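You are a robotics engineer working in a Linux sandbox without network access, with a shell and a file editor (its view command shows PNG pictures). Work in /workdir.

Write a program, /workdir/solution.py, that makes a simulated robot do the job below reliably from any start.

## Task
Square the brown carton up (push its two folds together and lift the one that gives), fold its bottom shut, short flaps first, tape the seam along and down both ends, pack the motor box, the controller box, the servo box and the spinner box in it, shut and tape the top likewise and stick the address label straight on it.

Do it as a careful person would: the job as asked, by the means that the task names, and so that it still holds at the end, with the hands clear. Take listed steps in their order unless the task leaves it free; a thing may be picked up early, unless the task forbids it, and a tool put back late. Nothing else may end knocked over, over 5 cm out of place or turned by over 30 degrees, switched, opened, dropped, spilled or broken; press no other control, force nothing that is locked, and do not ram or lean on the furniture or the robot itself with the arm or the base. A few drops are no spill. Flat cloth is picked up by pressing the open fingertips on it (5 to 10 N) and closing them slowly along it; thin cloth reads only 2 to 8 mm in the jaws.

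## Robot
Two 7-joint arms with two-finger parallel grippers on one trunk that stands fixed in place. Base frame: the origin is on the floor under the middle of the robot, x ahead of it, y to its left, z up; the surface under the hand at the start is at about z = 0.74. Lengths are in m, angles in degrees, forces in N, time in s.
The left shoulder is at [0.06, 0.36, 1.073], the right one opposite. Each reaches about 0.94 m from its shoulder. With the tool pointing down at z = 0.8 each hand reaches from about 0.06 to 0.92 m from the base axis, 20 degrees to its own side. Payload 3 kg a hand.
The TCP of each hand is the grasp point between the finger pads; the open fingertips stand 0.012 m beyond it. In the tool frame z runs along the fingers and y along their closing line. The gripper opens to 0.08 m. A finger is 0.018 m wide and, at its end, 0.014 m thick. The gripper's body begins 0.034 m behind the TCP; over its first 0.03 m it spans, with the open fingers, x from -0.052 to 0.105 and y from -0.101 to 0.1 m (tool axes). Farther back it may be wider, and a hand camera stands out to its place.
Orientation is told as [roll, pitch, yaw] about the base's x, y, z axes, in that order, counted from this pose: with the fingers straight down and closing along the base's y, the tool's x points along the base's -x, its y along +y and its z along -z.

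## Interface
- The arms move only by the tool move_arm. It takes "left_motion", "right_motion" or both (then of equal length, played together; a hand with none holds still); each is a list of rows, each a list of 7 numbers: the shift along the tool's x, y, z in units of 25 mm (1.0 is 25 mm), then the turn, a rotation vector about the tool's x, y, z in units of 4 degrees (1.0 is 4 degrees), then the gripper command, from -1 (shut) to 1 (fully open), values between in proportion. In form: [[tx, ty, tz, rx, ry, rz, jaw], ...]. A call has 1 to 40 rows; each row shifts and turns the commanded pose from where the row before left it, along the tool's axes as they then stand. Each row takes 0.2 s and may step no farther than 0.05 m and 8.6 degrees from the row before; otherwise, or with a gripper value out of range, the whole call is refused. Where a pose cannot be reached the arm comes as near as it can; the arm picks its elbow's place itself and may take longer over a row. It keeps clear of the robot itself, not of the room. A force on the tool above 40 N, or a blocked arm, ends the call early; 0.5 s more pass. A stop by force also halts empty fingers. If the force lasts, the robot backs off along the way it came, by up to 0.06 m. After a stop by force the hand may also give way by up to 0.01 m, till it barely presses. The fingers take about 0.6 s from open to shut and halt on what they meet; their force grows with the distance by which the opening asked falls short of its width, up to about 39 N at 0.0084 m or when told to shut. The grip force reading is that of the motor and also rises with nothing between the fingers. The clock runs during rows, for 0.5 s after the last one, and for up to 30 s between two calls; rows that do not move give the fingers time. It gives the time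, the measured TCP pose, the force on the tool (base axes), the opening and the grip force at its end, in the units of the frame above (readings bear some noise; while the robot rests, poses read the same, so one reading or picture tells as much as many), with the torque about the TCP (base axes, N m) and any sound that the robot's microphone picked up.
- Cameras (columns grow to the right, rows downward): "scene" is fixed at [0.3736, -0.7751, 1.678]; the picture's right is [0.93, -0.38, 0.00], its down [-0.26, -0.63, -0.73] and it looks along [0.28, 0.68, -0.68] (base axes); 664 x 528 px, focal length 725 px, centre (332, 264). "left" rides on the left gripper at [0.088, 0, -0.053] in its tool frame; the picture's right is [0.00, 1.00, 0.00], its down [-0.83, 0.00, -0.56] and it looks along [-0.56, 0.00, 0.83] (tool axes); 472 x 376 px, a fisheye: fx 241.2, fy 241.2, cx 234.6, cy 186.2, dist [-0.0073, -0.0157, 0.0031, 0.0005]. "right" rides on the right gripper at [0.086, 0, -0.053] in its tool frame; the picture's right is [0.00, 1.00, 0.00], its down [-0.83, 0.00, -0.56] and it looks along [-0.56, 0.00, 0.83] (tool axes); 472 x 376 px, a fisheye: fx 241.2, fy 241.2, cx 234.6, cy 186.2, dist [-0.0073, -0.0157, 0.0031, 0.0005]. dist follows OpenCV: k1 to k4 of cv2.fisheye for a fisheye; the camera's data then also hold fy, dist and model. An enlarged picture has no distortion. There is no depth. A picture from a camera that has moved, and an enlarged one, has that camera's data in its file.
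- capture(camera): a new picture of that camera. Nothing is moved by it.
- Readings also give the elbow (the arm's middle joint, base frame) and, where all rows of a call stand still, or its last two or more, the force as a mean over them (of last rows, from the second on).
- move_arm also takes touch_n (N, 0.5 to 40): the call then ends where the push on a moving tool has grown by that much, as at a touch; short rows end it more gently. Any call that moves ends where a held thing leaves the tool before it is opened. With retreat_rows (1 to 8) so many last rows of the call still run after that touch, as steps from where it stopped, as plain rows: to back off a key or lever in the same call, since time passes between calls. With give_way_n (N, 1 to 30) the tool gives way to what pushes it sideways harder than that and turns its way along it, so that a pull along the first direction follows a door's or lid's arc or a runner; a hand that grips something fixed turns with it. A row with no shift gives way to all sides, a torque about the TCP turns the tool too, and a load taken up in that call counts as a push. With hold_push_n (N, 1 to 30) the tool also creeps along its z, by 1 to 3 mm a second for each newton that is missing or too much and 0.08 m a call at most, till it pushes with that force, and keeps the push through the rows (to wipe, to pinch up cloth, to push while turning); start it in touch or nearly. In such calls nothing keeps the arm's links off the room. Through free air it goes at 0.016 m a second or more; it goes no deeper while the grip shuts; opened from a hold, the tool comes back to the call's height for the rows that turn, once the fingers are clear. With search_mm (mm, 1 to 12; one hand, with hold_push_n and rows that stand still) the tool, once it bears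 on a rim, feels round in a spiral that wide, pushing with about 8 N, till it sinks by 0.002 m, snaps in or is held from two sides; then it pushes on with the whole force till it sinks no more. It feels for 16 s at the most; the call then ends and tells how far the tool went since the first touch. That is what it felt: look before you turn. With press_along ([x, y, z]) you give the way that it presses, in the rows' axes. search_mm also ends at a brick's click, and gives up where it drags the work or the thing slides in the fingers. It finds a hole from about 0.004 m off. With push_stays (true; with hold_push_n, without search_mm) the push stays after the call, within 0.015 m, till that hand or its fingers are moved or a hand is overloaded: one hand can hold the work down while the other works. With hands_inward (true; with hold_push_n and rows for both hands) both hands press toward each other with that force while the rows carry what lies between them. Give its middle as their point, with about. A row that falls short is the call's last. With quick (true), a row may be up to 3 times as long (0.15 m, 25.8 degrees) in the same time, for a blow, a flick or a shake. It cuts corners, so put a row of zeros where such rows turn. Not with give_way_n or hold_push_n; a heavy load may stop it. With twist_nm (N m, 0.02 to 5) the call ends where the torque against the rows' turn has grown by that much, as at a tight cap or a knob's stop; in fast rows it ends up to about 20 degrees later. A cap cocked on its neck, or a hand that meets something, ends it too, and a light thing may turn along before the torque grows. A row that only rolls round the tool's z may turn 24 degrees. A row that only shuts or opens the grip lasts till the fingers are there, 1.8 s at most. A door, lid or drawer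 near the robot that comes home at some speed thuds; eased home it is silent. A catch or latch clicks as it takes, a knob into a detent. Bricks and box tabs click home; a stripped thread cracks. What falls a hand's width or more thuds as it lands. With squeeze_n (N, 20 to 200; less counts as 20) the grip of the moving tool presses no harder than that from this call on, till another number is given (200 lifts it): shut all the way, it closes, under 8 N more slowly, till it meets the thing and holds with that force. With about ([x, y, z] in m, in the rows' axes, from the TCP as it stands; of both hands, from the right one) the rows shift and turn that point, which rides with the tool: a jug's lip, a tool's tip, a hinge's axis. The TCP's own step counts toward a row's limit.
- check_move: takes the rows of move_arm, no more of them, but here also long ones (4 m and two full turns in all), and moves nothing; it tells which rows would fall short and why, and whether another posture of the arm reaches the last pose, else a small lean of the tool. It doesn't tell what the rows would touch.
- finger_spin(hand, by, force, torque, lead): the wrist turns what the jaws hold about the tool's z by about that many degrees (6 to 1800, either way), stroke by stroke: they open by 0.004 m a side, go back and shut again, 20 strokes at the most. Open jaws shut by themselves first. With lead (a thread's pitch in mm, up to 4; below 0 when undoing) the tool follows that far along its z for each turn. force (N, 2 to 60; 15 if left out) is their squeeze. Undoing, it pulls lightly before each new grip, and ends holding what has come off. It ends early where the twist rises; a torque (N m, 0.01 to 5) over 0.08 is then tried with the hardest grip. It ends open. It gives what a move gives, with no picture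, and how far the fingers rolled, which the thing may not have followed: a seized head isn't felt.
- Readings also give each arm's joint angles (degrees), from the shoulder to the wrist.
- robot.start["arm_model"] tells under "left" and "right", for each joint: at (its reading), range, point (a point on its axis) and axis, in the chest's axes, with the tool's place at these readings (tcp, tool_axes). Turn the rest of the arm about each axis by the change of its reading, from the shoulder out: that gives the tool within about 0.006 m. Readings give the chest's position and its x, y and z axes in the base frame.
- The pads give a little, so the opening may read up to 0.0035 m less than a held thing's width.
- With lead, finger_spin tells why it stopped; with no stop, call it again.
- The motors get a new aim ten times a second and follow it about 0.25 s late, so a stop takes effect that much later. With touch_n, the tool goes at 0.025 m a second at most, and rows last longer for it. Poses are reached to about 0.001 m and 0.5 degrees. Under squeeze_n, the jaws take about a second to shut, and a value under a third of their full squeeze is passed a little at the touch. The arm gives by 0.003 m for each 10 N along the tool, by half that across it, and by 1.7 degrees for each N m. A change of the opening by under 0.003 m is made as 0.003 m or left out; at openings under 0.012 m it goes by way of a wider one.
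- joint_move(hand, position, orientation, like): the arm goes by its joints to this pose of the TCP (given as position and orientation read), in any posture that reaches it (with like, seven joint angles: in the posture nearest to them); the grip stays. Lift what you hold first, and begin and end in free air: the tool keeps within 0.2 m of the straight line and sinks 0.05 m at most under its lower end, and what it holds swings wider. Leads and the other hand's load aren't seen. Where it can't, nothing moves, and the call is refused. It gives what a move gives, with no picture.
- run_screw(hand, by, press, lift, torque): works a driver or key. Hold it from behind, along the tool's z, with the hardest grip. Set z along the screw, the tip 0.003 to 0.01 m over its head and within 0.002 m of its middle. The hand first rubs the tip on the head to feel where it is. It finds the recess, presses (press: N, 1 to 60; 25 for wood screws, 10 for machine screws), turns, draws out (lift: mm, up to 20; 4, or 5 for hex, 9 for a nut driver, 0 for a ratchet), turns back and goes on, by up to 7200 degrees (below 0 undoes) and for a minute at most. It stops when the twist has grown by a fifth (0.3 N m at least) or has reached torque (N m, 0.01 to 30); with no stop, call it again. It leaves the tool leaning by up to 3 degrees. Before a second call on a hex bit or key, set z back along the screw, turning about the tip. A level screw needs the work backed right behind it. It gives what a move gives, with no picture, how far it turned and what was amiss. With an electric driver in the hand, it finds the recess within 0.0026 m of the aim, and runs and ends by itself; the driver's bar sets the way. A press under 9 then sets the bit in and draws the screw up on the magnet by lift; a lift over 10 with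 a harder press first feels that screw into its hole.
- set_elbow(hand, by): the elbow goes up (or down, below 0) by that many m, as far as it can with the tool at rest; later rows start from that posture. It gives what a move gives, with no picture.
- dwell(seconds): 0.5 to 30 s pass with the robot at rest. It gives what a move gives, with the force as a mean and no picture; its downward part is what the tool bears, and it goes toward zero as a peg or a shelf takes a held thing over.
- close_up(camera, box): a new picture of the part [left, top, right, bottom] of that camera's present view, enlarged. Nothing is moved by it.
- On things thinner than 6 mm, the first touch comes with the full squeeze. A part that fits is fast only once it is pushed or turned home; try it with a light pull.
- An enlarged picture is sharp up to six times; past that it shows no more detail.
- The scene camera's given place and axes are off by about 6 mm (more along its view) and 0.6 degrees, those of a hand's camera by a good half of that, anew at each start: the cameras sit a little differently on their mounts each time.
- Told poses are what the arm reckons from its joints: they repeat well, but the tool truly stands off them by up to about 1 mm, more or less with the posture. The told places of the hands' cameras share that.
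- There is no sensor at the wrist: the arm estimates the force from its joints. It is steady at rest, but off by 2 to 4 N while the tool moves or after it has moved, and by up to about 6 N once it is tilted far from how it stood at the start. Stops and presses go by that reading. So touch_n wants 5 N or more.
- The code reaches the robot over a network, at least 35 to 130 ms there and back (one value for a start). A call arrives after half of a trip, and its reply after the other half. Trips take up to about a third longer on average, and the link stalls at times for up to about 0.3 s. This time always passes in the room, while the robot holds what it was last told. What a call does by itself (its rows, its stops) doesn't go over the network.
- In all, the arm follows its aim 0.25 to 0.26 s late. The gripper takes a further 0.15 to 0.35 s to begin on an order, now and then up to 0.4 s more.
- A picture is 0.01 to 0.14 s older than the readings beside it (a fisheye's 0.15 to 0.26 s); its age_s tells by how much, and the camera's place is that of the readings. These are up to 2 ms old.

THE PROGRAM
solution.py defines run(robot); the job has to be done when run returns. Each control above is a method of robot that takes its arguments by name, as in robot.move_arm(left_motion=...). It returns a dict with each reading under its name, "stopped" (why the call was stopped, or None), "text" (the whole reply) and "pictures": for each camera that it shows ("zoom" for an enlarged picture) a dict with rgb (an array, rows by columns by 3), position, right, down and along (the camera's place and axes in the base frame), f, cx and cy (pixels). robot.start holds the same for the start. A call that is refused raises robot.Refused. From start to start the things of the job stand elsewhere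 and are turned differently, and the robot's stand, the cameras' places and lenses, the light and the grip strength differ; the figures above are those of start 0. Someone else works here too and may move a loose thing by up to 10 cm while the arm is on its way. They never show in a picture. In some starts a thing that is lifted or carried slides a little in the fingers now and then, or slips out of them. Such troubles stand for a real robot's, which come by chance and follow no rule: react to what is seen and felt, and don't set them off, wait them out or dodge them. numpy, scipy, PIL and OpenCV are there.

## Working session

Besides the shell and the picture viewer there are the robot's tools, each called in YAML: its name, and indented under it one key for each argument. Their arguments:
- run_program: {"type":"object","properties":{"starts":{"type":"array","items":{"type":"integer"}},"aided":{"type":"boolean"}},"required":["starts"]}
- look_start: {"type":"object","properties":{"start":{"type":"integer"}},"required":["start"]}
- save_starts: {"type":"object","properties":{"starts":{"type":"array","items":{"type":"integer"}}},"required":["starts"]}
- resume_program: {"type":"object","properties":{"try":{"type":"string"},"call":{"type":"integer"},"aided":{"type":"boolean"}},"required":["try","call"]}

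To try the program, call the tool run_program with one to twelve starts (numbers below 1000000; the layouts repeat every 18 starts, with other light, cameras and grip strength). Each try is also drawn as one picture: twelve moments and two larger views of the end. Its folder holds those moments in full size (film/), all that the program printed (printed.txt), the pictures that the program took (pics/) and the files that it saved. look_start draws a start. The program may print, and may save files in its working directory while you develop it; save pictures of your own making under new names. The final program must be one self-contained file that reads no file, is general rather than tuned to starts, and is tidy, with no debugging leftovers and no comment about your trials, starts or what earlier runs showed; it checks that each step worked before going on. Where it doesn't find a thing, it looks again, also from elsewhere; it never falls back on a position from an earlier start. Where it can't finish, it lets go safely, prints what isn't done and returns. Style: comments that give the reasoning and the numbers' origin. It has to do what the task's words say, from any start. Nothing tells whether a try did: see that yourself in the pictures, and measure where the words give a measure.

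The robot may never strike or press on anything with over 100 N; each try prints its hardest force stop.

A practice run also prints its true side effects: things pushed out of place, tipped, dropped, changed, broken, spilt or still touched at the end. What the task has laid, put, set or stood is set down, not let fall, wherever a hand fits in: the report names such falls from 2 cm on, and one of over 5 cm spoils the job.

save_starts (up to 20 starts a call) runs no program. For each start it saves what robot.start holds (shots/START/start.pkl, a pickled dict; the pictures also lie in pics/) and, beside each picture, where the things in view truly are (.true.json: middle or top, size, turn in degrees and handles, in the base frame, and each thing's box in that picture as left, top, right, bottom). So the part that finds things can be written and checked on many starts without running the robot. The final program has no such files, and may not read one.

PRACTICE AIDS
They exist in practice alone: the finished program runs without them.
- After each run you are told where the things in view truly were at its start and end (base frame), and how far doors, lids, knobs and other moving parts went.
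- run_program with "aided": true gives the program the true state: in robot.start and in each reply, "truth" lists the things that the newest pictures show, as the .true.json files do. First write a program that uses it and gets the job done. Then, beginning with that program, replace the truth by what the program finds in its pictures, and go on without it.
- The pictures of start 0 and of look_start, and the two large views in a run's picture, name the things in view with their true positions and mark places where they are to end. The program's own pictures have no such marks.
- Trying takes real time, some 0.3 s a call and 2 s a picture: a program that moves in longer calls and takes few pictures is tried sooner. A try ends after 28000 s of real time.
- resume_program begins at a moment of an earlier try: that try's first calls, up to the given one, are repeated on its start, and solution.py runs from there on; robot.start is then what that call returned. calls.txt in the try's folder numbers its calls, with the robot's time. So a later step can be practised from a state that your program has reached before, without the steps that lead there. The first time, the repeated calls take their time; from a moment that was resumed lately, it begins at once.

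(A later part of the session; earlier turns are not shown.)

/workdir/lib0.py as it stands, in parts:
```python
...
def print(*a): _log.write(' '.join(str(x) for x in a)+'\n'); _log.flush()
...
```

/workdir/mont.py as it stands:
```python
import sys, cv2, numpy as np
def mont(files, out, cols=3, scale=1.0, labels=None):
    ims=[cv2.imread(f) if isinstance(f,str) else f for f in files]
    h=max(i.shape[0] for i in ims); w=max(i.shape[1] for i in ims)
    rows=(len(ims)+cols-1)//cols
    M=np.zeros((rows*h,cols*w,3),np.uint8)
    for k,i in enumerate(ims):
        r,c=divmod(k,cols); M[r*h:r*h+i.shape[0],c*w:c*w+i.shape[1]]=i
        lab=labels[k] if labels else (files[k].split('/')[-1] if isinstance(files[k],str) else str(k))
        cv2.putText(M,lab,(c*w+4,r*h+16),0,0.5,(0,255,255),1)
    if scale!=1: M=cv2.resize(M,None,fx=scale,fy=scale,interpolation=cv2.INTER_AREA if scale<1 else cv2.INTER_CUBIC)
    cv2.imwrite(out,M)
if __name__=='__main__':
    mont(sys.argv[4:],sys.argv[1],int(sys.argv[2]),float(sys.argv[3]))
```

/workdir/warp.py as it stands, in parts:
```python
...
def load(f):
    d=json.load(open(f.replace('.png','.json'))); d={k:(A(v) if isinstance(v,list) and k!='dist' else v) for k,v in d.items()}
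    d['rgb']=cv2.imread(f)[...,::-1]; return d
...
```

```bash
cd /workdir; for r in 011 018 020 023 024 036 037 038; do echo "#### $r"; sed -n '/^def fly/,$p' runs/${r}_start15/solution.py | tail -n +4 | head -80 ; if ! grep -q '^def fly' runs/${r}_start15/solution.py; then sed -n '/^def run/,$p' runs/${r}_start15/solution.py; fi; done
```

```text
#### 011
def run(robot):
    b=Bot(robot)
    drag(b,'right',(0.46,-0.155),-90)
    C,ex,yaw=cstate(b)
    lf=C-0.11*ex; rf=C+0.26*ex
    RL=rot(X,-30)@ori(0,0,-90); RR=ori(0,0,-90)
    tip=RL@A(-0.009,0,0.012); low=RL@A(0.009,0,0.012)
    pl=lf-tip; pl[2]=0.7405-low[2]
    b.move(left=[(pl-0.01*ex+0.12*Z,RL,0.03)],right=[(rf+0.02*ex+0.12*Z,RR,0.03)])
    b.move(left=[(pl-0.01*ex+0.02*Z,)],right=[(rf+0.02*ex+0.03*Z,)])
    b.move(left=[(pl-0.005*ex,)],right=[(rf+0.015*ex+0.014*Z,)],v=0.01)
    b.cap('scene')
    b.move(left=[(pl+0.005*ex,)],right=[(rf+0.002*ex+0.014*Z,)],v=0.003); b.cap('left')
    p=b.cmd['right'][0]
    for a in (4,8,15,20,30,40,50,60,70,80):
        t=np.radians(a); t0=np.radians(2)
        relax=0.007*np.clip((a-8)/22,0,1)
        b.go('right',p+(0.147*(np.cos(t)-np.cos(t0))+relax)*ex+0.147*(np.sin(t)-np.sin(t0))*Z,v=0.01)
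    b.cap('scene')
    b.go('right',b.cmd['right'][0]+0.12*ex,v=0.01)
    b.dwell(2); b.cap('scene')
#### 018
def run(robot):
    b=Bot(robot); b.q=False
    C,ex,yaw=cstate(b)
    lf=C-0.11*ex; B=C+0.11*ex
    R=ori(0,0,-90); w=0.08; g=12
    RR=ori(g,0,0); d=RR[:,2]; o=-RR[:,1]
    def stop(beta,x):
        RL=rot(X,-beta)@R
        tip=RL@A(-0.009,0,0.012); low=RL@A(0.009,0,0.012)
        pl=lf-tip+x*ex; pl[2]=0.7425-low[2]
        return pl,RL
    def notch(th,de=0,dz=0):
        t=np.radians(th); K=B+0.150*(np.cos(t)*ex+np.sin(t)*Z)+0.007*Z+0.005*ex
        dep=0.005+0.006*min(1,th/40)
        O=K-dep*Z-dep*min(np.tan(np.radians(g)),1/np.tan(t))*ex
        return O-w/2*o-0.012*d+de*ex+dz*Z,RR,w
    b.move(left=[(stop(0,-0.01)[0]+0.1*Z,R,0.03)],right=[notch(2,0.015,0.1)])
    b.move(left=[(stop(0,-0.01)[0]+0.02*Z,)],right=[notch(2,0.015,0.02)])
    b.move(left=[stop(4,-0.005)],right=[notch(2,0.012)],v=0.01)
    b.move(left=[stop(4,0.013)],right=[notch(2,-0.015)],v=0.003)
    for a in (5,8,15,20,30,45,60,70,83):
        relax=0.013*np.clip((a-6)/18,0,1)
        b.move(right=[notch(a,relax-0.015)],left=[stop(np.clip(a-40,4,32),0.013-relax)],v=0.01,w=3)
    b.go('right',b.cmd['right'][0]-0.02*Z,touch_n=6,v=0.01)
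    b.go('right',b.cmd['right'][0]-0.003*Z,v=0.002)
    off=b.cmd['right'][0]-notch(83)[0]; print(off)
    b.cap('scene')
    pl,Rl=b.cmd['left']
    b.go('left',pl-0.01*ex+0.01*Z,v=0.005)
    b.go('left',pl-0.1*ex+0.07*Z,ori(0,0,-90)); b.go('left',pl-0.15*ex+0.2*Z,ori(0,0,-90))
    P=lambda th:b.cmd0+0.15*(np.cos(np.radians(th))*ex+np.sin(np.radians(th))*Z)
    b.cmd0=b.cmd['right'][0]-0.15*(np.cos(np.radians(83))*ex+np.sin(np.radians(83))*Z)
    for a in (90,100,110,120,130,140,130,120,110,100,90):
        b.go('right',P(a)+(0.004*Z if b.n>24 else 0),v=0.01)
        if a==140: b.cap('scene')
    b.go('right',b.cmd['right'][0]+0.05*ex+0.05*Z,v=0.01)
    b.dwell(2); b.cap('scene');b.dwell(20)
#### 020
def run(robot):
    b=Bot(robot); b.q=True
    G=A(0.465,-0.090,0.818); half=0.1135
    LK={'left':[23,18,0,144,105,62,19],'right':[1,15,0,149,85,69,17]}
    for h in SIDE:
        p,R,j=sidehand(h,G+0.15*Z,half+0.06,0,22); jm(b,h,p,R,LK[h])
    both=lambda G,half,phi,**k:b.move(**{h:[sidehand(h,G,half,phi,22)] for h in SIDE},**k)
    both(G,half+0.03,0); both(G,half+0.004,0,v=0.01); both(G,half-0.005,0,v=0.003)
    both(G+0.085*Z,half-0.005,0,v=0.02)
    G1=A(0.44,-0.08,0.74+0.165)
    b.move(**{h:[sidehand(h,G1,half-0.005,f,22) for f in range(0,91,6)] for h in SIDE})
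    b.cap('scene')
    G1[2]=0.74+0.126
    both(G1,half-0.005,90,v=0.01); both(G1,half+0.005,90,v=0.003); both(G1,half+0.04,90); both(G1+0.2*Z,half+0.06,90)
    b.cap('scene')
#### 023
def run(robot):
    b=Bot(robot); b.q=False
    b.move(left=[(A(0.45,0.15,0.93),)],right=[(A(0.445,-0.3,0.93),)])
    fly(b,'left',A(0.44,0.12,1.05),ori(0,0,0),0.08); fly(b,'right',A(0.44,-0.28,1.05),ori(0,0,0),0.08)
    b.cap('scene')
    M=A(0.441,-0.0785,0.910)
    def at(u,z,**k): b.move(**{h:[(M+SIDE[h]*((0.1115-u+0.04)*Y-0.02*X)+(z+0.012)*Z,)] for h in SIDE},**k)
    for u,z in((-0.035,0.1),(-0.035,0.05),(-0.012,0.05),(0.0,0.05),(0.01,0.047),(0.02,0.04),(0.025,0.03),(0.025,0.015),(0.025,0.003)):
        at(u,z,v=0.01)
    b.cap('scene')
    for u,z in((0.025,0.03),(0.02,0.09),(0.025,0.03),(0.025,0.003),(0.025,-0.004),(0.025,-0.011),(0.025,-0.018),(0.023,-0.022),(0.025,0),(0.025,0.03),(0.0,0.09)):
        at(u,z,v=0.01)
        if b.s['stopped']: break
    at(0,0.1);at(-0.1,0.15); b.cap('scene')
#### 024
def run(robot):
    b=Bot(robot); b.q=False
    M=A(0.44,-0.0785,0.972); P=M+0.078*X; R=ori(0,0,-88)
    fly(b,'left',P+0.08*Z,R,0.05); b.go('left',P); b.go('left',jaw=0); b.dwell(0.5)
    M1=A(0.53,-0.08,0.972)
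    b.move(left=[(M+(M1-M)*t+0.078*(rot(Z,90*t)@X),rot(Z,88*t)@R) for t in np.linspace(0,1,19)])
    b.go('left',jaw=0.05); b.go('left',b.cmd['left'][0]+0.08*Z); 
    M=A(0.53,-0.08,0.912)
    def hp(h,u,z,k=40):
        p,R,j=sidehand(h,M+z*Z,0.077-u,0,k,0.06); return p,R,j
    for h in SIDE: fly(b,h,*hp(h,-0.06,0.09))
    b.cap('scene')
    for u,z in((-0.02,0.06),(-0.0,0.06),(0.005,0.06),(0.01,0.059),(0.02,0.056),(0.03,0.05),(0.04,0.04),(0.048,0.03),(0.052,0.02),(0.054,0.01),(0.054,0.005)):
        b.move(**{h:[hp(h,u,z)] for h in SIDE},v=0.01)
        if b.s['stopped'] or abs(b.force('left')).max()>25: break
    b.cap('scene')
    b.move(**{h:[hp(h,0.04,0.05),hp(h,0,0.08),hp(h,-0.08,0.1)] for h in SIDE},v=0.015)
    b.cap('scene')
#### 036
def run(robot):
    b=Bot(robot); b.q=False
    b.go('left',b.cmd['left'][0]-0.005*Z)
    sc=b.cap('scene')
    M=A(0.5885,-0.05,0.914)
    E=M+0.1137*X; r=0.012; E2=M-0.1137*X
    def roller():
        p,R=b.pose('right'); return p-0.185*R[:,0]-0.035*R[:,1]+0.002*R[:,2]
    def g(c,a,show=True,**k):
        b.verbose=False; b.go('right',*gunpose(c,-X,a),**k); b.verbose=True
        if show: b.show(f" c{((roller()-E2)*1000).round(1)}@{a} Ty{b.s['right_torque'][1]}",['right'])
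    g(E2+A(-0.01,0,0.012),20,0); g(E2+A(-0.016,0,0.004),20,0); g(E2+A(-0.016,0,-0.006),20)
    def push(d,n):
        R=b.cmd['right'][1]
        b.verbose=False; b.move(right=[(b.cmd['right'][0]+d*k/n,) for k in range(1,n+1)],hold_push_n=7,press_along=[float(x) for x in R.T@X]); b.verbose=True
        b.show(f" c{((roller()-E2)*1000).round(1)} Ty{b.s['right_torque'][1]} t{b.s['time_s']}",['right'])
    push(0*Z,5); print(b.s['text'][-300:]); push(-0.02*Z,5); push(-0.045*Z,10)
    zoom_at(b,'scene',sc,E2,0.15)
    c=roller()-0.002*X
    for a in (35,45,48,51,54,57): g(c,a,w=3)
    g(E2-0.05*X-0.06*Z,57,v=0.005)
    g(E2-0.1*X+0.06*Z,57,v=0.01)
    b.go('left',b.cmd['left'][0]+0.05*Z+0.08*Y)
    H=A(0.575,-0.481,0.769); u=rot(Z,35)@X; G=H+0.05*u
    b.go('right',A(0.40,-0.3,1.12)); b.verbose=False
    fly(b,'right',G+0.2*Z,ori(0,0,35)); b.go('right',G+0.02*Z); b.go('right',G+0.002*Z,v=0.005); b.go('right',jaw=0.06); b.go('right',G+0.2*Z)
    for e,s,d in((E,1,A(0.07,-0.13,0.08)),(E2,-1,A(-0.1,-0.1,0.1))):
        fly(b,'right',*campose(e+d+0.1*Z,-d-0.03*Z,Z));b.go('right',b.cmd['right'][0]-0.1*Z)
        pic=b.cap('right'); zoom_at(b,'right',pic,e-0.03*Z,0.12); b.go('right',b.cmd['right'][0]+0.1*Z)
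#### 037
def run(robot):
    b=Bot(robot); b.q=True
    C=A(0.591,-0.0475,0.864); half=0.0787; off=0.02
    G=C-off*Z
    kap=lambda f:(30+5*f/180*-1)*np.cos(np.radians(f))
    def sh(h,G,half,f): return sidehand(h,G,half,f,kap(f),0.07)
    b.go('left',b.cmd['left'][0]+0.1*Z+0.05*Y)
    LK={'left':[23,18,0,144,105,62,-160],'right':[1,15,0,149,85,69,-160]}
    for h in SIDE:
        p,R,j=sh(h,G+0.2*Z,half+0.08,-180); jm(b,h,p,R,LK[h])
    both=lambda G,half,phi,**k:b.move(**{h:[sh(h,G,half,phi)] for h in SIDE},**k)
    both(G,half+0.04,-180); both(G,half+0.004,-180,v=0.01); both(G,half-0.005,-180,v=0.003)
    b.cap('scene')
    G1=A(G[0],G[1],0.92)
    both(G1,half-0.005,-180,v=0.02)
    for a in (-180,-135,-90,-45):
        b.move(**{h:[sh(h,G1,half-0.005,f) for f in np.linspace(a,a+45,9)[1:]] for h in SIDE})
    b.cap('scene')
    G1[2]=0.792+off+0.003
    both(G1,half-0.005,0,v=0.01); both(G1,half+0.005,0,v=0.003); both(G1,half+0.05,0); both(G1+0.2*Z,half+0.09,0)
    b.cap('scene'); show_truth(b,'carton','box','label')
#### 038
def run(robot):
    b=Bot(robot); b.q=False
    M=A(0.5925,-0.0475,0.838)
    def low(h,u,z,k=45,jaw=0.08):
        R=sidehand(h,M,0,0,k)[1]
        return M+SIDE[h]*(0.0752-u)*Y+z*Z-R@A(-0.009,0,0.012),R,jaw
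    b.move(**{h:[low(h,0.033,0.11),low(h,0.033,0.054)] for h in SIDE},v=0.03)
    for u,z in((0.021,0.054),(-0.0045,0.049),(-0.032,0.034),(-0.05,0.018),(-0.055,0.002)):
        b.move(**{h:[low(h,u,z)] for h in SIDE},v=0.01)
    b.cap('scene')
    b.move(**{h:[low(h,-0.045,0.03),low(h,-0.03,0.08),low(h,-0.1,0.2)] for h in SIDE},v=0.02)
    fly(b,'right',A(0.45,-0.4,1.1),ori(0,0,0))
    b.cap('scene')
    T={'motor box':(0.553,0.176,133,0.038),'controller box':(0.615,0.366,172,0.024),'servo box':(0.74,0.17,126+90,0.030),'spinner box':(0.753,0.278,90,0.040)}
    plan=[('motor box',0.052,-0.030,0.028,15,0.747),('servo box',0.062,0.047,-0.013,30,0.747),('controller box',0.045,-0.0255,0.025,15,0.785),('spinner box',0.044,0.051,-0.005,20,0.777)]
    for n,w,yc,off,tau,z0 in plan:
        x,y,yaw,H=T[n]; l=rot(Z,yaw)@Y
        def hand(c,l):
            R=frame(-Z*np.cos(np.radians(tau))+l*np.sin(np.radians(tau)),l)
            return c+off*l+(H-0.006)*Z,R
        c=A(x,y,0.74)
        if l@A(0.5,-1,0)<0: l=-l
        p,R=hand(c,l)
        b.q=True
        fly(b,'left',p+0.25*Z,R,0.08); b.q=False
        b.go('left',p+0.04*Z); b.go('left',p,v=0.01); b.go('left',jaw=0,squeeze_n=25); b.go('left',p+0.25*Z)
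        p,R=hand(A(M[0],M[1]-yc,z0),-Y)
        fly(b,'left',A(p[0],p[1],1.02),R)
        s=np.sign(yc)*0.007*Y
        b.go('left',p+s+(0.825-z0)*Z,v=0.02); b.go('left',p+(0.822-z0)*Z,v=0.005); b.go('left',p+0.008*Z,v=0.01); b.go('left',p-0.004*Z,v=0.005,touch_n=6)
        b.cap('left'); b.go('left',jaw=min(0.08,w+0.016)); b.go('left',A(p[0],p[1],1.02),v=0.02)
        b.cap('left'); show_truth(b,n)
    b.cap('scene')
```

```bash
cd /workdir; for r in 041 043 045 047 049 050; do echo "#### $r"; sed -n '/^def fly/,$p' runs/${r}_start15/solution.py | tail -n +4 | head -80 ; done
```

```text
#### 041
def run(robot):
    b=Bot(robot); b.q=True
    M=A(0.5915,-0.0475,0.834)
    S={'left':-1,'right':1}
    def P(h,u,z,j=0.08): return M+S[h]*(0.1115-u+0.04)*X+(z+0.012)*Z,ori(0,0,90*S[h]),j
    fly(b,'left',*P('left',-0.03,0.15)); fly(b,'right',*P('right',-0.03,0.12))
    def at(u,z,j=0.08,**k): b.move(**{h:[P(h,u,z,j)] for h in SIDE},**k)
    at(-0.03,0.05); b.q=False
    for u,z in((0.0,0.05),(0.01,0.047),(0.02,0.04),(0.025,0.03),(0.025,0.003),(0.025,-0.011),(0.025,-0.022),(0.022,-0.03),(0.018,-0.03),(0.014,-0.03),(0.011,-0.03)):
        at(u,z,v=0.01)
        if b.s['stopped'] or abs(b.force('right')).max()>22: break
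    b.cap('scene')
    at(0.025,-0.02,v=0.01); at(0.025,0.03,v=0.01); at(0,0.12); b.dwell(3); b.cap('scene'); b.dwell(20)
#### 043
def run(robot):
    b=Bot(robot); b.q=False
    M=A(0.5895,-0.0475,0.834)
    S={'left':-1,'right':1}
    def P(h,u,z,j=0.08): return M+S[h]*(0.1115-u+0.04)*X+(z+0.012)*Z,ori(0,0,90*S[h]),j
    def at(u,z,j=0.08,**k): b.move(**{h:[P(h,u,z,j)] for h in SIDE},**k)
    b.cap('scene')
    for u,z in((0.008,-0.03),(0.005,-0.03),(0.002,-0.03),(-0.001,-0.03)):
        at(u,z,v=0.01)
        if b.s['stopped'] or abs(b.force('right')).max()>22: break
    at(0.025,-0.02,v=0.01); at(0.025,0.03,v=0.01); at(0,0.12); b.cap('scene')
    M=A(0.5895,-0.048,0.838)
    def hp(h,u,z,k=30): return sidehand(h,M+z*Z,0.077-u,0,k,0.07)
    b.go('left',A(0.45,0.15,1.05)); b.go('right',A(0.65,-0.2,1.05))
    for h in SIDE: fly(b,h,*hp(h,-0.09,0.17))
    b.move(**{h:[hp(h,-0.08,0.032)] for h in SIDE}); b.cap('scene')
    for u,z in((-0.04,0.034),(-0.02,0.048),(0.005,0.055),(0.022,0.05),(0.033,0.04),(0.04,0.028),(0.045,0.018),(0.05,0.011)):
        b.move(**{h:[hp(h,u,z)] for h in SIDE},v=0.01)
        if b.s['stopped'] or abs(b.force('right')).max()>15: return
    b.move(**{h:[hp(h,0.03,0.035),hp(h,0,0.06),hp(h,-0.06,0.16)] for h in SIDE},v=0.015)
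    b.cap('scene')
#### 045
def run(robot):
    b=Bot(robot); b.q=False; b.verbose=False
    M=A(0.587,-0.048,0.8417)
    H=A(0.575,-0.481,0.769); u=rot(Z,35)@X; G=H+0.05*u
    fly(b,'right',G+0.22*Z,ori(0,0,35),0.06)
    R=ori(0,-25,0); P=M-0.07*X-0.012*R[:,2]+0.0038*Z
    fly(b,'left',P+0.16*Z,R,0.08); b.verbose=True
    for z in (0.045,0.005,0,-0.005): b.go('left',P+z*Z,v=0.01)
    b.verbose=False
    b.go('right',G+0.03*Z); b.go('right',G+0.002*Z,v=0.01); b.go('right',jaw=0); b.dwell(0.5); b.go('right',G+0.25*Z,v=0.02)
    fly(b,'right',*gunpose(M+0.15*X+0.08*Z,-X,88))
    sc=b.cap('scene')
    E=M+0.1137*X; r=0.012; E2=M-0.1137*X
    def roller():
        p,R=b.pose('right'); return p-0.185*R[:,0]-0.035*R[:,1]+0.002*R[:,2]
    def g(c,a,show=True,**k):
        a0=getattr(b,'a',88); b.a=a; p,R=b.cmd['right']; c0=p-0.185*R[:,0]-0.035*R[:,1]+0.002*R[:,2]; n=int(abs(a-a0)/4)+1
        b.verbose=False; b.move(right=[gunpose(c0+(c-c0)*t,-X,a0+(a-a0)*t) for t in np.arange(1,n+1)/n],**k); b.verbose=True
        if show: b.show(f" c{((roller()-M)*1000).round()}@{a} Ty{b.s['right_torque'][1]} w{b.s['right_gripper_width']}",['right'])
    for d,z in ((0.02,-0.066),(-0.014,-0.066),(-0.014,-0.06),(-0.014,-0.054),(-0.014,-0.048),(-0.014,-0.042),(-0.014,-0.036),(-0.014,-0.03),(-0.014,-0.024),(-0.014,-0.018),(-0.014,-0.008)): g(E+(r+d)*X+z*Z,88,v=0.01)
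    for x,z in ((0.0,0.003),(0.001,0.013),(-0.008,0.013)): g(E+x*X+z*Z,88,v=0.005)
    g(E-0.008*X+0.009*Z,100,w=3)
    g(E+(r-0.003)*Z-0.05*X,100,v=0.01)
    b.move(left=[(b.cmd['left'][0]+0.04*Z,),sidehand('left',M+0.05*Z,0.1,0,45,0.08),sidehand('left',M+0.02*Z,0.05,0,45,0.08)]);b.go('left',*sidehand('left',M+0.002*Z,0.05,0,45,0.08),v=0.005)
    g(E2+(r-0.003)*Z+0.01*X,100,v=0.02)
    g(E2+(r-0.002)*Z+0.008*X,60,w=4); b.q=True
    g(E2+(r-0.004)*Z+0.008*X,25,w=4); b.q=False
    g(E2+A(-0.01,0,0.012),25,0); g(E2+A(-0.016,0,0.004),25,0); g(E2+A(-0.016,0,-0.006),25)
    def push(d,n):
        R=b.cmd['right'][1]
        b.verbose=False; b.move(right=[(b.cmd['right'][0]+d*k/n,) for k in range(1,n+1)],hold_push_n=7,press_along=[float(x) for x in R.T@X]); b.verbose=True
        b.show(f" c{((roller()-E2)*1000).round(1)} Ty{b.s['right_torque'][1]}",['right'])
    push(0*Z,5); push(-0.02*Z,5); push(-0.012*Z,3); push(-0.014*Z,4)
    c=roller()-0.0025*X; g(c,25); c[2]=M[2]-0.08; g(c,30,v=0.01)
    zoom_at(b,'scene',sc,E2,0.15)
    for a in (40,44,48,52): g(c,a,w=3)
    g(c-0.03*X,52,v=0.005)
    g(E2-0.1*X+0.06*Z,52,v=0.01)
    b.go('left',b.cmd['left'][0]+0.05*Z+0.08*Y); b.verbose=False
    b.go('right',A(0.40,-0.3,1.12))
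    fly(b,'right',G+0.2*Z,ori(0,0,35)); b.go('right',G+0.02*Z); b.go('right',G+0.002*Z,v=0.005); b.go('right',jaw=0.06); b.go('right',G+0.2*Z)
    for e,s,d in((E,1,A(0.07,-0.13,0.1)),(E2,-1,A(-0.1,-0.1,0.12))):
        fly(b,'right',*campose(e+d+0.1*Z,-d-0.03*Z,Z));b.go('right',b.cmd['right'][0]-0.1*Z)
        pic=b.cap('right'); zoom_at(b,'right',pic,e-0.03*Z,0.12); b.go('right',b.cmd['right'][0]+0.1*Z)
    sc=b.cap('scene'); zoom_at(b,'scene',sc,M,0.15)
#### 047
def run(robot):
    b=Bot(robot); b.q=False; b.verbose=False
    b.go('left',b.cmd['left'][0]-0.004*Z)
    M=A(0.587,-0.048,0.8417); E2=M-0.1137*X; b.a=100
    H=A(0.575,-0.481,0.769); u=rot(Z,35)@X; G=H+0.05*u
    def roller():
        p,R=b.pose('right'); return p-0.185*R[:,0]-0.035*R[:,1]+0.002*R[:,2]
    def g(c,a,show=True,**k):
        a0=b.a; b.a=a; p,R=b.cmd['right']; c0=p-0.185*R[:,0]-0.035*R[:,1]+0.002*R[:,2]; n=int(abs(a-a0)/4)+1
        b.verbose=False; b.move(right=[gunpose(c0+(c-c0)*t,-X,a0+(a-a0)*t) for t in np.arange(1,n+1)/n],**k); b.verbose=True
        if show: b.show(f" c{((roller()-E2)*1000).round()}@{a} Ty{b.s['right_torque'][1]}",['right'])
    g(E2+A(0.004,0,0.019),100,0); b.q=True; g(E2+A(-0.012,0,0.016),12); g(E2+A(-0.017,0,0.004),12,0); g(E2+A(-0.017,0,-0.012),12); b.q=False
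    def push(d,n):
        R=b.cmd['right'][1]
        b.verbose=False; b.move(right=[(b.cmd['right'][0]+d*k/n,) for k in range(1,n+1)],hold_push_n=7,press_along=[float(x) for x in R.T@X]); b.verbose=True
        b.show(f" c{((roller()-E2)*1000).round(1)} Ty{b.s['right_torque'][1]}",['right'])
    push(0*Z,6); push(-0.03*Z,8)
    c=roller()-0.006*X; g(c,12); g(c,25); c[2]=M[2]-0.072; g(c,35,v=0.01)
    for a in (45,49,52,55,58,61): g(c,a,w=3)
    g(c-0.03*X,55,v=0.005)
    g(E2-0.1*X+0.06*Z,52,v=0.01)
    b.go('left',b.cmd['left'][0]+0.15*Z+0.08*Y); b.verbose=False
    b.go('right',A(0.40,-0.3,1.12))
    fly(b,'right',G+0.2*Z,ori(0,0,35)); b.go('right',G+0.02*Z); b.go('right',G+0.002*Z,v=0.005); b.go('right',jaw=0.06); b.go('right',G+0.2*Z)
    e=E2; d=A(-0.12,-0.05,0.1)
    fly(b,'right',*campose(e+d+0.1*Z,-d-0.03*Z,Z));b.go('right',b.cmd['right'][0]-0.1*Z)
    pic=b.cap('right'); zoom_at(b,'right',pic,e-0.03*Z,0.09); b.go('right',b.cmd['right'][0]+0.15*Z-0.2*Y)
    e=A(0.85,0.314,0.815)
    for d in (A(-0.03,-0.18,0.06),A(-0.15,-0.03,0.12)):
        fly(b,'left',*campose(e+d+0.15*Z,-d,Z));b.go('left',b.cmd['left'][0]-0.15*Z)
        pic=b.cap('left'); zoom_at(b,'left',pic,e,0.08); b.go('left',b.cmd['left'][0]+0.15*Z)
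#### 049
def run(robot):
    b=Bot(robot); b.q=True
    L=A(0.868,0.314,0.815); f=rot(Z,-92)@Y; e=L-0.045*f
    def pose(tip,k,j,f=f):
        z=f*np.cos(np.radians(k))-Z*np.sin(np.radians(k)); R=frame(z,np.cross(Z,f))
        return tip-0.012*z,R,j
    tip=e+0.014*f
    fly(b,'left',*pose(tip-0.05*f+0.15*Z,35,0.03))
    fly(b,'right',*campose(A(0.66,0.02,1.0),e-A(0.66,0.02,1.0),Z))
    b.q=False
    def shot():
        pic=b.cap('right'); zoom_at(b,'right',pic,b.pose('left')[0]+0.02*f,0.08); show_truth(b,'address')
    b.move(left=[pose(tip-0.04*f+0.01*Z,35,0.03),pose(tip-0.02*f,35,0.03)],v=0.02); b.move(left=[pose(tip,35,0.03)],v=0.005)
    shot(); b.go('left',jaw=0); b.dwell(0.5); shot()
    b.move(left=[pose(tip+0.015*Z-0.005*f,35,0)],v=0.003); shot()
    b.move(left=[pose(tip+0.04*Z-0.02*f,35,0)],v=0.005); shot()
    b.move(left=[pose(tip+0.1*Z-0.06*f,35,0)],v=0.01); shot(); b.cap('left')
#### 050
def run(robot):
    b=Bot(robot); b.q=True; b.jaw['left']=0
    f=X; M=A(0.5885,-0.046,0.8405); F=M+0.04*Y+0.045*X
    def pose(tip,k,j,f=f):
        z=f*np.cos(np.radians(k))-Z*np.sin(np.radians(k)); R=frame(z,np.cross(Z,f)*np.sign(b.cmd['left'][1][1,0]))
        return tip-0.012*z,R,j
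    arc=lambda t:F+0.072*(-np.cos(np.radians(t))*f+np.sin(np.radians(t))*Z)
    print(b.cmd['left'][1])
    fly(b,'right',*campose(A(0.62,-0.28,1.05),F-A(0.62,-0.28,1.05),Z))
    b.go('right',*campose(A(0.6,-0.22,0.97),F-A(0.6,-0.22,0.97)+0.05*Z,Z))
    b.go('left',b.cmd['left'][0]+0.08*Z)
    fly(b,'left',*pose(arc(57)+0.08*Z,50,0))
    def shot():
        pic=b.cap('right'); zoom_at(b,'right',pic,F-0.05*f+0.02*Z,0.08); t=b.truth.get('address label'); print('    ',t and [t[k] for k in('centre','yaw','tilt','foot_top_z')])
    b.move(left=[pose(arc(57)+0.005*Z,50,0)],v=0.02); shot(); b.q=False
    b.move(left=[pose(arc(t),50,0) for t in (57,48,40,30)],v=0.005); shot()
    b.move(left=[pose(arc(t),50,0) for t in (20,12,9)],v=0.005); shot()
    p,R=b.cmd['left']; up=R[:,1]*np.sign(R[2,1])
    b.move(left=[(p+0.007*up,R,0.014)]); b.dwell(1); shot()
    b.move(left=[(p+0.007*up-0.02*f+0.002*Z,)],v=0.004); shot()
    b.move(left=[(p+0.007*up-0.05*f+0.04*Z,)],v=0.01); shot()
```

View /workdir/start0/pics/000_scene.png

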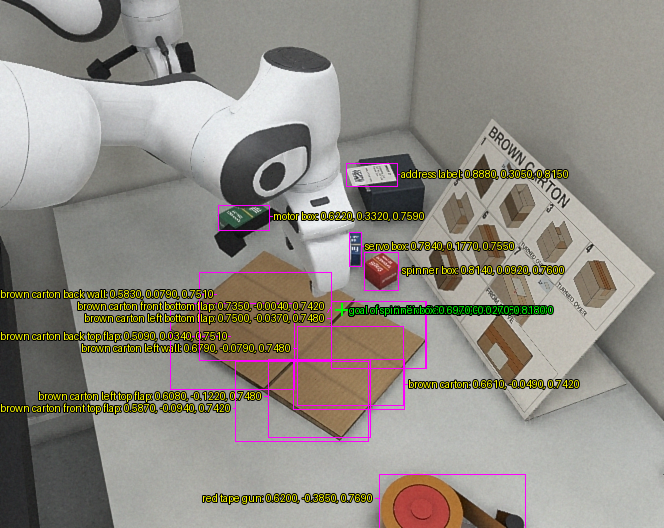

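```bash
cd /workdir; cat > /tmp/a.py <<'E'
import pickle,json,glob,numpy as np
np.set_printoptions(precision=4,suppress=True,linewidth=200)
for i in range(18):
    s=pickle.load(open(f'shots/{i}/start.pkl','rb'))
    if i==0:
        print(s.keys()); print(json.dumps(s['arm_model'])[:1800]); print({k:v for k,v in s['pictures']['left'].items() if k!='rgb'})
    T={}
    for f in glob.glob(f'shots/{i}/pics/*.true.json'):
        for t in json.load(open(f))['things']: T[t['name']]=t
    z=[T[n]['centre'][2] if n in T else None for n in('motor box','address label','red tape gun')]
    p=s['pictures']['left']
    print(i,s['chest position'],s['left_position'],s['right_position'],z,round(p['f'],1),s['arm_model']['left']['joints'][1]['point'] if 'joints' in s['arm_model']['left'] else '')
E
python3 /tmp/a.py; python3 mont.py v/a.png 3 0.9 shots/{5,9,16}/pics/000_left.png shots/{5,9,16}/pics/000_right.png
```

```text
dict_keys(['stopped', 'text', 'time_s', 'left_position', 'left_orientation', 'left_wrist_force', 'left_torque', 'left_gripper_width', 'left_grasp_force', 'left_joint angles', 'left_elbow', 'right_position', 'right_orientation', 'right_wrist_force', 'right_torque', 'right_gripper_width', 'right_grasp_force', 'right_joint angles', 'right_elbow', 'chest position', 'chest axes', 'pictures', 'arm_model'])
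{"left": {"at": [3.02, -16.69, 5.14, 135.7, 1.76, 60.93, 7.17], "range": [[-164.0, 164.0], [-99.0, 99.0], [-164.0, 164.0], [6.0, 174.0], [-164.0, 164.0], [-33.0, 179.0], [-209.0, 119.0]], "point": [[0.06, 0.36, 0.0], [0.06, 0.36, 0.0], [-0.0306, 0.3648, 0.3027], [0.0476, 0.3533, 0.3263], [0.4201, 0.3042, 0.2118], [0.4201, 0.3042, 0.2118], [0.5074, 0.2933, 0.1048]], "axis": [[0.0, 0.0, -1.0], [0.0527, 0.9986, 0.0], [0.2868, -0.0151, -0.9579], [0.1382, 0.9901, 0.0257], [-0.8673, 0.1084, 0.4858], [0.1234, 0.9924, -0.0011], [0.0, 0.0011, 1.0]], "slides": [false, false, false, false, false, false, false], "tcp": [0.5074, 0.2931, 0.0048], "tool_axes": [[-1.0, -0.0014, 0.0], [-0.0014, 1.0, -0.0011], [0.0, -0.0011, -1.0]]}, "right": {"at": [18.29, 6.16, 5.29, 113.58, -0.65, 60.3, 23.89], "range": [[-164.0, 164.0], [-99.0, 99.0], [-164.0, 164.0], [6.0, 174.0], [-164.0, 164.0], [-33.0, 179.0], [-209.0, 119.0]], "point": [[0.06, -0.36, 0.0], [0.06, -0.36, 0.0], [0.0922, -0.3494, 0.3142], [0.1673, -0.3165, 0.3054], [0.5101, -0.1658, 0.1867], [0.5101, -0.1658, 0.1867], [0.5905, -0.1302, 0.0797]], "axis": [[0.0, 0.0, 1.0], [-0.3139, 0.9495, 0.0], [0.1018, 0.0337, 0.9942], [-0.3996, 0.9166, 0.0099], [0.7942, 0.3516, -0.4956], [-0.4048, 0.9144, 0.0], [-0.0002, -0.0001, -1.0]], "slides": [false, false, false, false, false, false, false], "tcp": [0.5905, -0.1302, -0.0203], "tool_axes": [[-1.0, 0.0002, 0.0002], [0.0002, 1.0, -0.0001], [-0.0002, -0.0001, -1.0]]}}
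{'position': array([0.4206, 0.2936, 1.1305]), 'right': array([-0.0007,  1.    , -0.0016]), 'down': array([0.8269, 0.0015, 0.5623]), 'along': array([ 0.5623, -0.001 , -0.8269]), 'f': 241.2, 'cx': 234.6, 'cy': 186.2, 'fy': 241.2, 'dist': array([-0.0073, -0.0157,  0.0031,  0.0005]), 'model': 'fisheye', 'age_s': 0.197}
0 [0.0, 0.0001, 1.0728] [0.5073, 0.2929, 1.0778] [0.5904, -0.1305, 1.0527] [0.759, 0.815, 0.769] 241.2 
1 [0.0001, 0.0001, 1.073] [0.5208, 0.3616, 0.9782] [0.5846, -0.1133, 1.0132] [0.759, 0.815, 0.769] 241.2 
2 [-0.0001, -0.0001, 1.0731] [0.4275, 0.3215, 1.018] [0.6193, -0.022, 0.9897] [0.759, 0.815, None] 241.2 
3 [-0.0, -0.0, 1.073] [0.4271, 0.3061, 0.9994] [0.4052, -0.0635, 1.0659] [0.759, 0.815, None] 241.2 
4 [-0.0, -0.0, 1.073] [0.4169, 0.3478, 0.9853] [0.605, -0.149, 1.0365] [0.759, 0.815, None] 241.2 
5 [-0.0001, -0.0, 1.0729] [0.4836, 0.3305, 1.0662] [0.5633, -0.1662, 1.0474] [0.759, 0.815, None] 241.2 
6 [-0.0001, 0.0001, 1.0731] [0.4638, 0.2217, 0.9796] [0.5389, -0.1777, 0.9963] [0.759, 0.815, None] 241.2 
7 [-0.0001, -0.0001, 1.073] [0.5127, 0.4192, 1.0665] [0.6671, -0.1403, 1.0016] [0.759, 0.815, 0.769] 241.2 
8 [-0.0001, -0.0001, 1.0731] [0.5088, 0.3893, 1.0806] [0.4827, -0.0486, 1.0361] [0.759, 0.815, 0.769] 241.2 
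9 [-0.0001, -0.0001, 1.0731] [0.4648, 0.4063, 1.0428] [0.4789, -0.0776, 1.0387] [0.759, 0.815, None] 241.2 
10 [-0.0002, 0.0001, 1.073] [0.4863, 0.3832, 1.0492] [0.6524, -0.1491, 1.0498] [0.759, 0.815, 0.769] 241.2 
11 [-0.0001, -0.0001, 1.0731] [0.464, 0.3226, 1.0232] [0.6495, -0.0095, 1.0263] [0.759, 0.815, None] 241.2 
12 [0.0001, -0.0001, 1.0731] [0.4234, 0.3209, 0.9763] [0.4084, -0.0433, 1.0809] [0.759, 0.815, None] 241.2 
13 [0.0, -0.0, 1.073] [0.5102, 0.3121, 0.9763] [0.5508, -0.1325, 1.0188] [0.759, 0.815, None] 241.2 
14 [0.0001, -0.0, 1.0728] [0.4559, 0.4138, 1.0208] [0.6283, -0.1163, 1.0852] [0.759, 0.815, 0.769] 241.2 
15 [-0.0, -0.0001, 1.0731] [0.475, 0.279, 1.078] [0.5572, -0.164, 1.0113] [0.759, 0.815, 0.769] 241.2 
16 [0.0, 0.0, 1.0729] [0.4652, 0.3002, 1.0163] [0.5106, -0.1357, 1.0452] [0.759, 0.815, None] 241.2 
17 [0.0001, -0.0, 1.073] [0.3825, 0.36, 1.0603] [0.5885, -0.035, 0.9981] [0.759, 0.815, None] 241.2 
```

View /workdir/v/a.png

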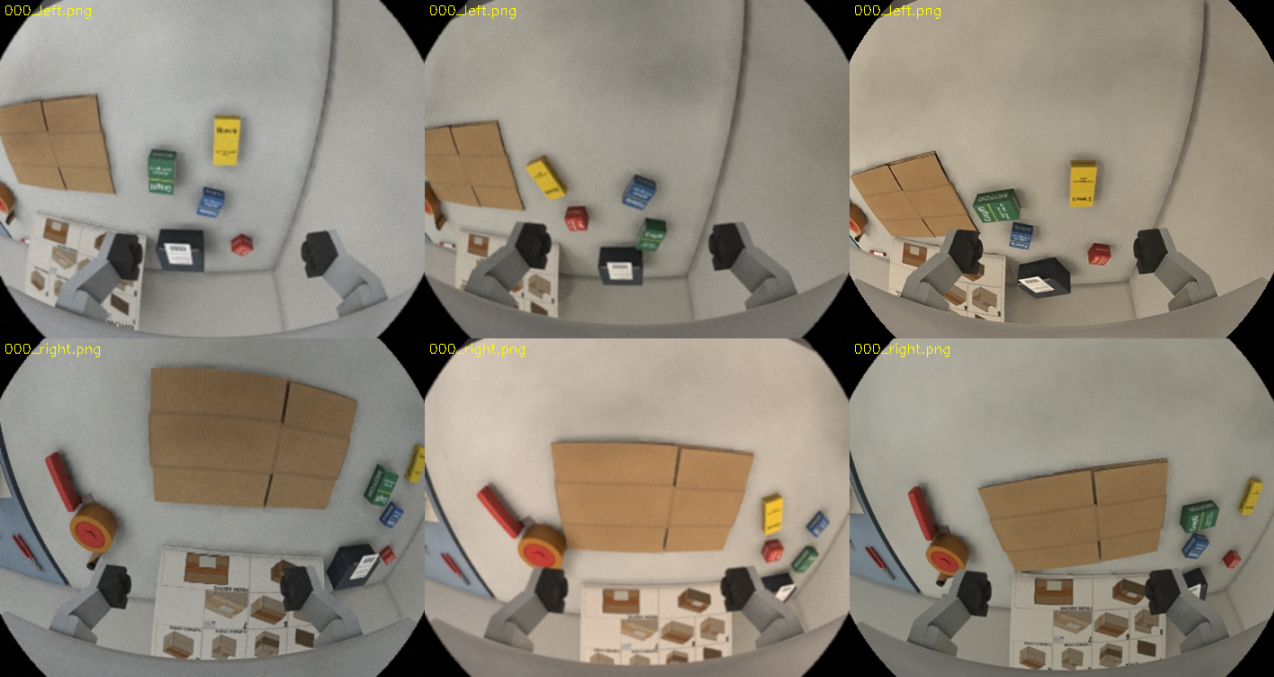

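```bash
cd /workdir; cat > /tmp/a.py <<'E'
import pickle,json,glob,numpy as np
for i in range(18):
    T={}
    for f in glob.glob(f'shots/{i}/pics/*.true.json'):
        for t in json.load(open(f))['things']: T[t['name']]=t
    if i==0: print([n for n in T if 'brown carton ' not in n]); print([t for n,t in T.items() if 'leaf' in n or 'feed' in n or 'sheet' in n or 'label' in n])
    f=lambda n:(f"{T[n]['centre'][0]:.3f},{T[n]['centre'][1]:.3f},{T[n].get('yaw')}" if n in T else '-')
    print(i,*[f(n) for n in T if 'leaf' in n or 'sheet' in n or 'card' in n],'|',*[f(n) for n in('motor box','controller box','servo box','spinner box','address label')])
E
python3 /tmp/a.py; cat lay.py | head -30; cat warp.py
```

```text
['brown carton', 'motor box', 'controller box', 'servo box', 'spinner box', 'address label', 'red tape gun']
[{'name': 'address label', 'centre': [0.888, 0.305, 0.815], 'size': [0.06, 0.09, 0.0], 'yaw': -100.0, 'tilt': 0, 'foot_top_z': [0.814, 0.816], 'box': [222, 262, 256, 287]}]
0 | 0.622,0.332,-71.0 0.751,0.358,114.0 0.784,0.177,156.0 0.814,0.092,107.0 0.888,0.305,-100.0
1 0.918,-0.047,-92.0 | 0.493,0.244,53.0 0.606,0.380,-117.0 0.684,0.104,122.0 0.748,0.284,115.0 0.867,0.295,-59.0
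2 | 0.718,0.281,69.0 0.512,0.359,-147.0 0.736,0.400,-24.0 0.604,0.267,-110.0 0.864,0.293,-97.0
3 | 0.650,0.242,-59.0 0.481,0.228,159.0 0.716,0.462,-64.0 0.671,0.333,46.0 0.840,0.385,-94.0
4 | 0.642,0.247,-56.0 0.504,0.298,-170.0 0.770,0.236,-74.0 0.677,0.378,49.0 0.945,0.222,-80.0
5 | 0.652,0.223,-98.0 0.585,0.351,89.0 0.740,0.320,-107.0 0.901,0.407,-39.0 0.865,0.241,-90.0
6 | 0.636,0.189,162.0 0.635,0.364,169.0 0.807,0.161,-153.0 0.720,0.227,134.0 0.867,0.337,-109.0
7 0.983,0.010,-92.0 | 0.690,0.205,-90.0 0.503,0.197,-101.0 0.790,0.185,-85.0 0.775,0.323,117.0 0.881,0.315,-71.0
8 | 0.651,0.214,-144.0 0.634,0.334,117.0 0.609,0.429,112.0 0.778,0.220,163.0 0.782,0.378,-103.0
9 | 0.817,0.448,75.0 0.644,0.224,-69.0 0.678,0.417,-117.0 0.756,0.274,7.0 0.906,0.370,-89.0
10 0.943,-0.129,-90.0 | 0.611,0.221,-107.0 0.599,0.335,40.0 0.800,0.154,-154.0 0.782,0.277,1.0 0.860,0.276,-88.0
11 0.936,-0.009,-92.0 | 0.530,0.236,115.0 0.528,0.364,-59.0 0.559,0.462,148.0 0.732,0.277,156.0 0.863,0.280,-86.0
12 | 0.578,0.208,-134.0 0.512,0.376,104.0 0.688,0.221,179.0 0.673,0.346,-2.0 0.895,0.254,-74.0
13 | 0.718,0.164,-77.0 0.767,0.252,82.0 0.524,0.128,-22.0 0.565,0.222,37.0 0.919,0.304,-96.0
14 0.907,0.061,-89.0 | 0.550,0.272,37.0 0.723,0.495,178.0 0.719,0.271,-77.0 0.611,0.389,150.0 0.822,0.368,-100.0
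15 | 0.553,0.176,133.0 0.615,0.366,172.0 0.740,0.170,126.0 0.753,0.278,90.0 0.868,0.314,-92.0
16 | 0.685,0.172,-168.0 0.633,0.344,-90.0 0.788,0.208,-105.0 0.863,0.402,163.0 0.934,0.237,-65.0
17 | 0.538,0.244,-178.0 0.748,0.262,102.0 0.483,0.365,113.0 0.701,0.409,132.0 0.870,0.296,-60.0
import json,glob,numpy as np,cv2
def layout(i):
    d={}
    for f in glob.glob(f'shots/{i}/pics/*.true.json'):
        for t in json.load(open(f))['things']: d[t['name']]=t
    return d
if __name__=='__main__':
    S=330; ims=[]
    for i in range(18):
        d=layout(i); im=np.full((S,int(S*1.25),3),255,np.uint8)
        px=lambda P:np.c_[(0.6-np.atleast_2d(P)[:,1])*S,(1.15-np.atleast_2d(P)[:,0])*S].round().astype(np.int32)
        def rect(c,yaw,a,b,col,w=1):
            u=np.array([np.cos(np.radians(yaw)),np.sin(np.radians(yaw))]); v=np.array([-u[1],u[0]])
            cv2.polylines(im,[px(np.array([np.array(c[:2])+s*u+t*v for s,t in((a[0],b[0]),(a[1],b[0]),(a[1],b[1]),(a[0],b[1]))]))],True,col,w)
        rect((0.59,-0.05),0,(-.114,.114),(-.079,.079),(200,200,200)); rect((0.44,-0.075),-90,(-.11,.26),(-.123,.123),(220,220,220))
        for n,t in d.items():
            if n=='brown carton': rect(t['centre'],t['yaw'],(-.11,.26),(-.123,.123),(30,90,150),2); rect(t['centre'],t['yaw'],(.04,.04),(0,.123),(30,90,150))
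            elif n=='red tape gun':
                rect(t['centre'],t['yaw'],(-.151,-.024),(-.027,-.005),(0,0,255)); rect(t['centre'],t['yaw'],(.129,.153),(-.063,-.039),(0,0,0))
                u=np.array([np.cos(np.radians(t['yaw'])),np.sin(np.radians(t['yaw']))]); cv2.circle(im,tuple(px(np.array(t['centre'][:2])+.035*u+.007*np.array([-u[1],u[0]]))[0]),int(.054*S),(0,140,255),1)
            elif 'carton' not in n and 'size' in t and 'centre' in t:
                col={'mot':(0,150,0),'con':(0,200,220),'ser':(255,0,0),'spi':(0,0,255)}.get(n[:3],(90,90,90)); s=t['size']; rect(t['centre'],t['yaw'],(-s[0]/2,s[0]/2),(-s[1]/2,s[1]/2),col)
        cv2.putText(im,str(i),(5,20),0,0.6,(0,0,0)); cv2.rectangle(im,(0,0),im.shape[1::-1],(0,0,0)); ims.append(im)
        print(i,*[f"{n.split()[-1]}({d[n]['centre'][0]:.2f},{d[n]['centre'][1]:.2f},{d[n]['yaw']:.0f})" for n in('brown carton','red tape gun','address label','leaflet') if n in d],[n for n in d if 'carton' not in n and 'box' not in n and n not in('red tape gun','address label','leaflet','label feeder')])
    cv2.imwrite('v/a.png',np.vstack([np.hstack(ims[k:k+5]+[ims[0]*0]*(5-len(ims[k:k+5]))) for k in range(0,18,5)]))
import json,cv2,numpy as np
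exec(open('/workdir/lib0.py').read().replace("_log=open('log.txt','w')","").replace("def print(*a)","def _p(*a)"))
def load(f):
    d=json.load(open(f.replace('.png','.json'))); d={k:(A(v) if isinstance(v,list) and k!='dist' else v) for k,v in d.items()}
    d['rgb']=cv2.imread(f)[...,::-1]; return d
def warp(pic,O,ex,ey,w,h,res=0.0004):
    "plane picture: columns along ex, rows along ey from O"
    g=np.mgrid[:int(h/res),:int(w/res)]*res; P=A(O)+g[1][...,None]*A(ex)+g[0][...,None]*A(ey)
    uv=proj(pic,P.reshape(-1,3)).reshape(*g.shape[1:],2).astype('f4')
    return cv2.remap(np.ascontiguousarray(pic['rgb']),uv[...,0],uv[...,1],cv2.INTER_CUBIC)
```

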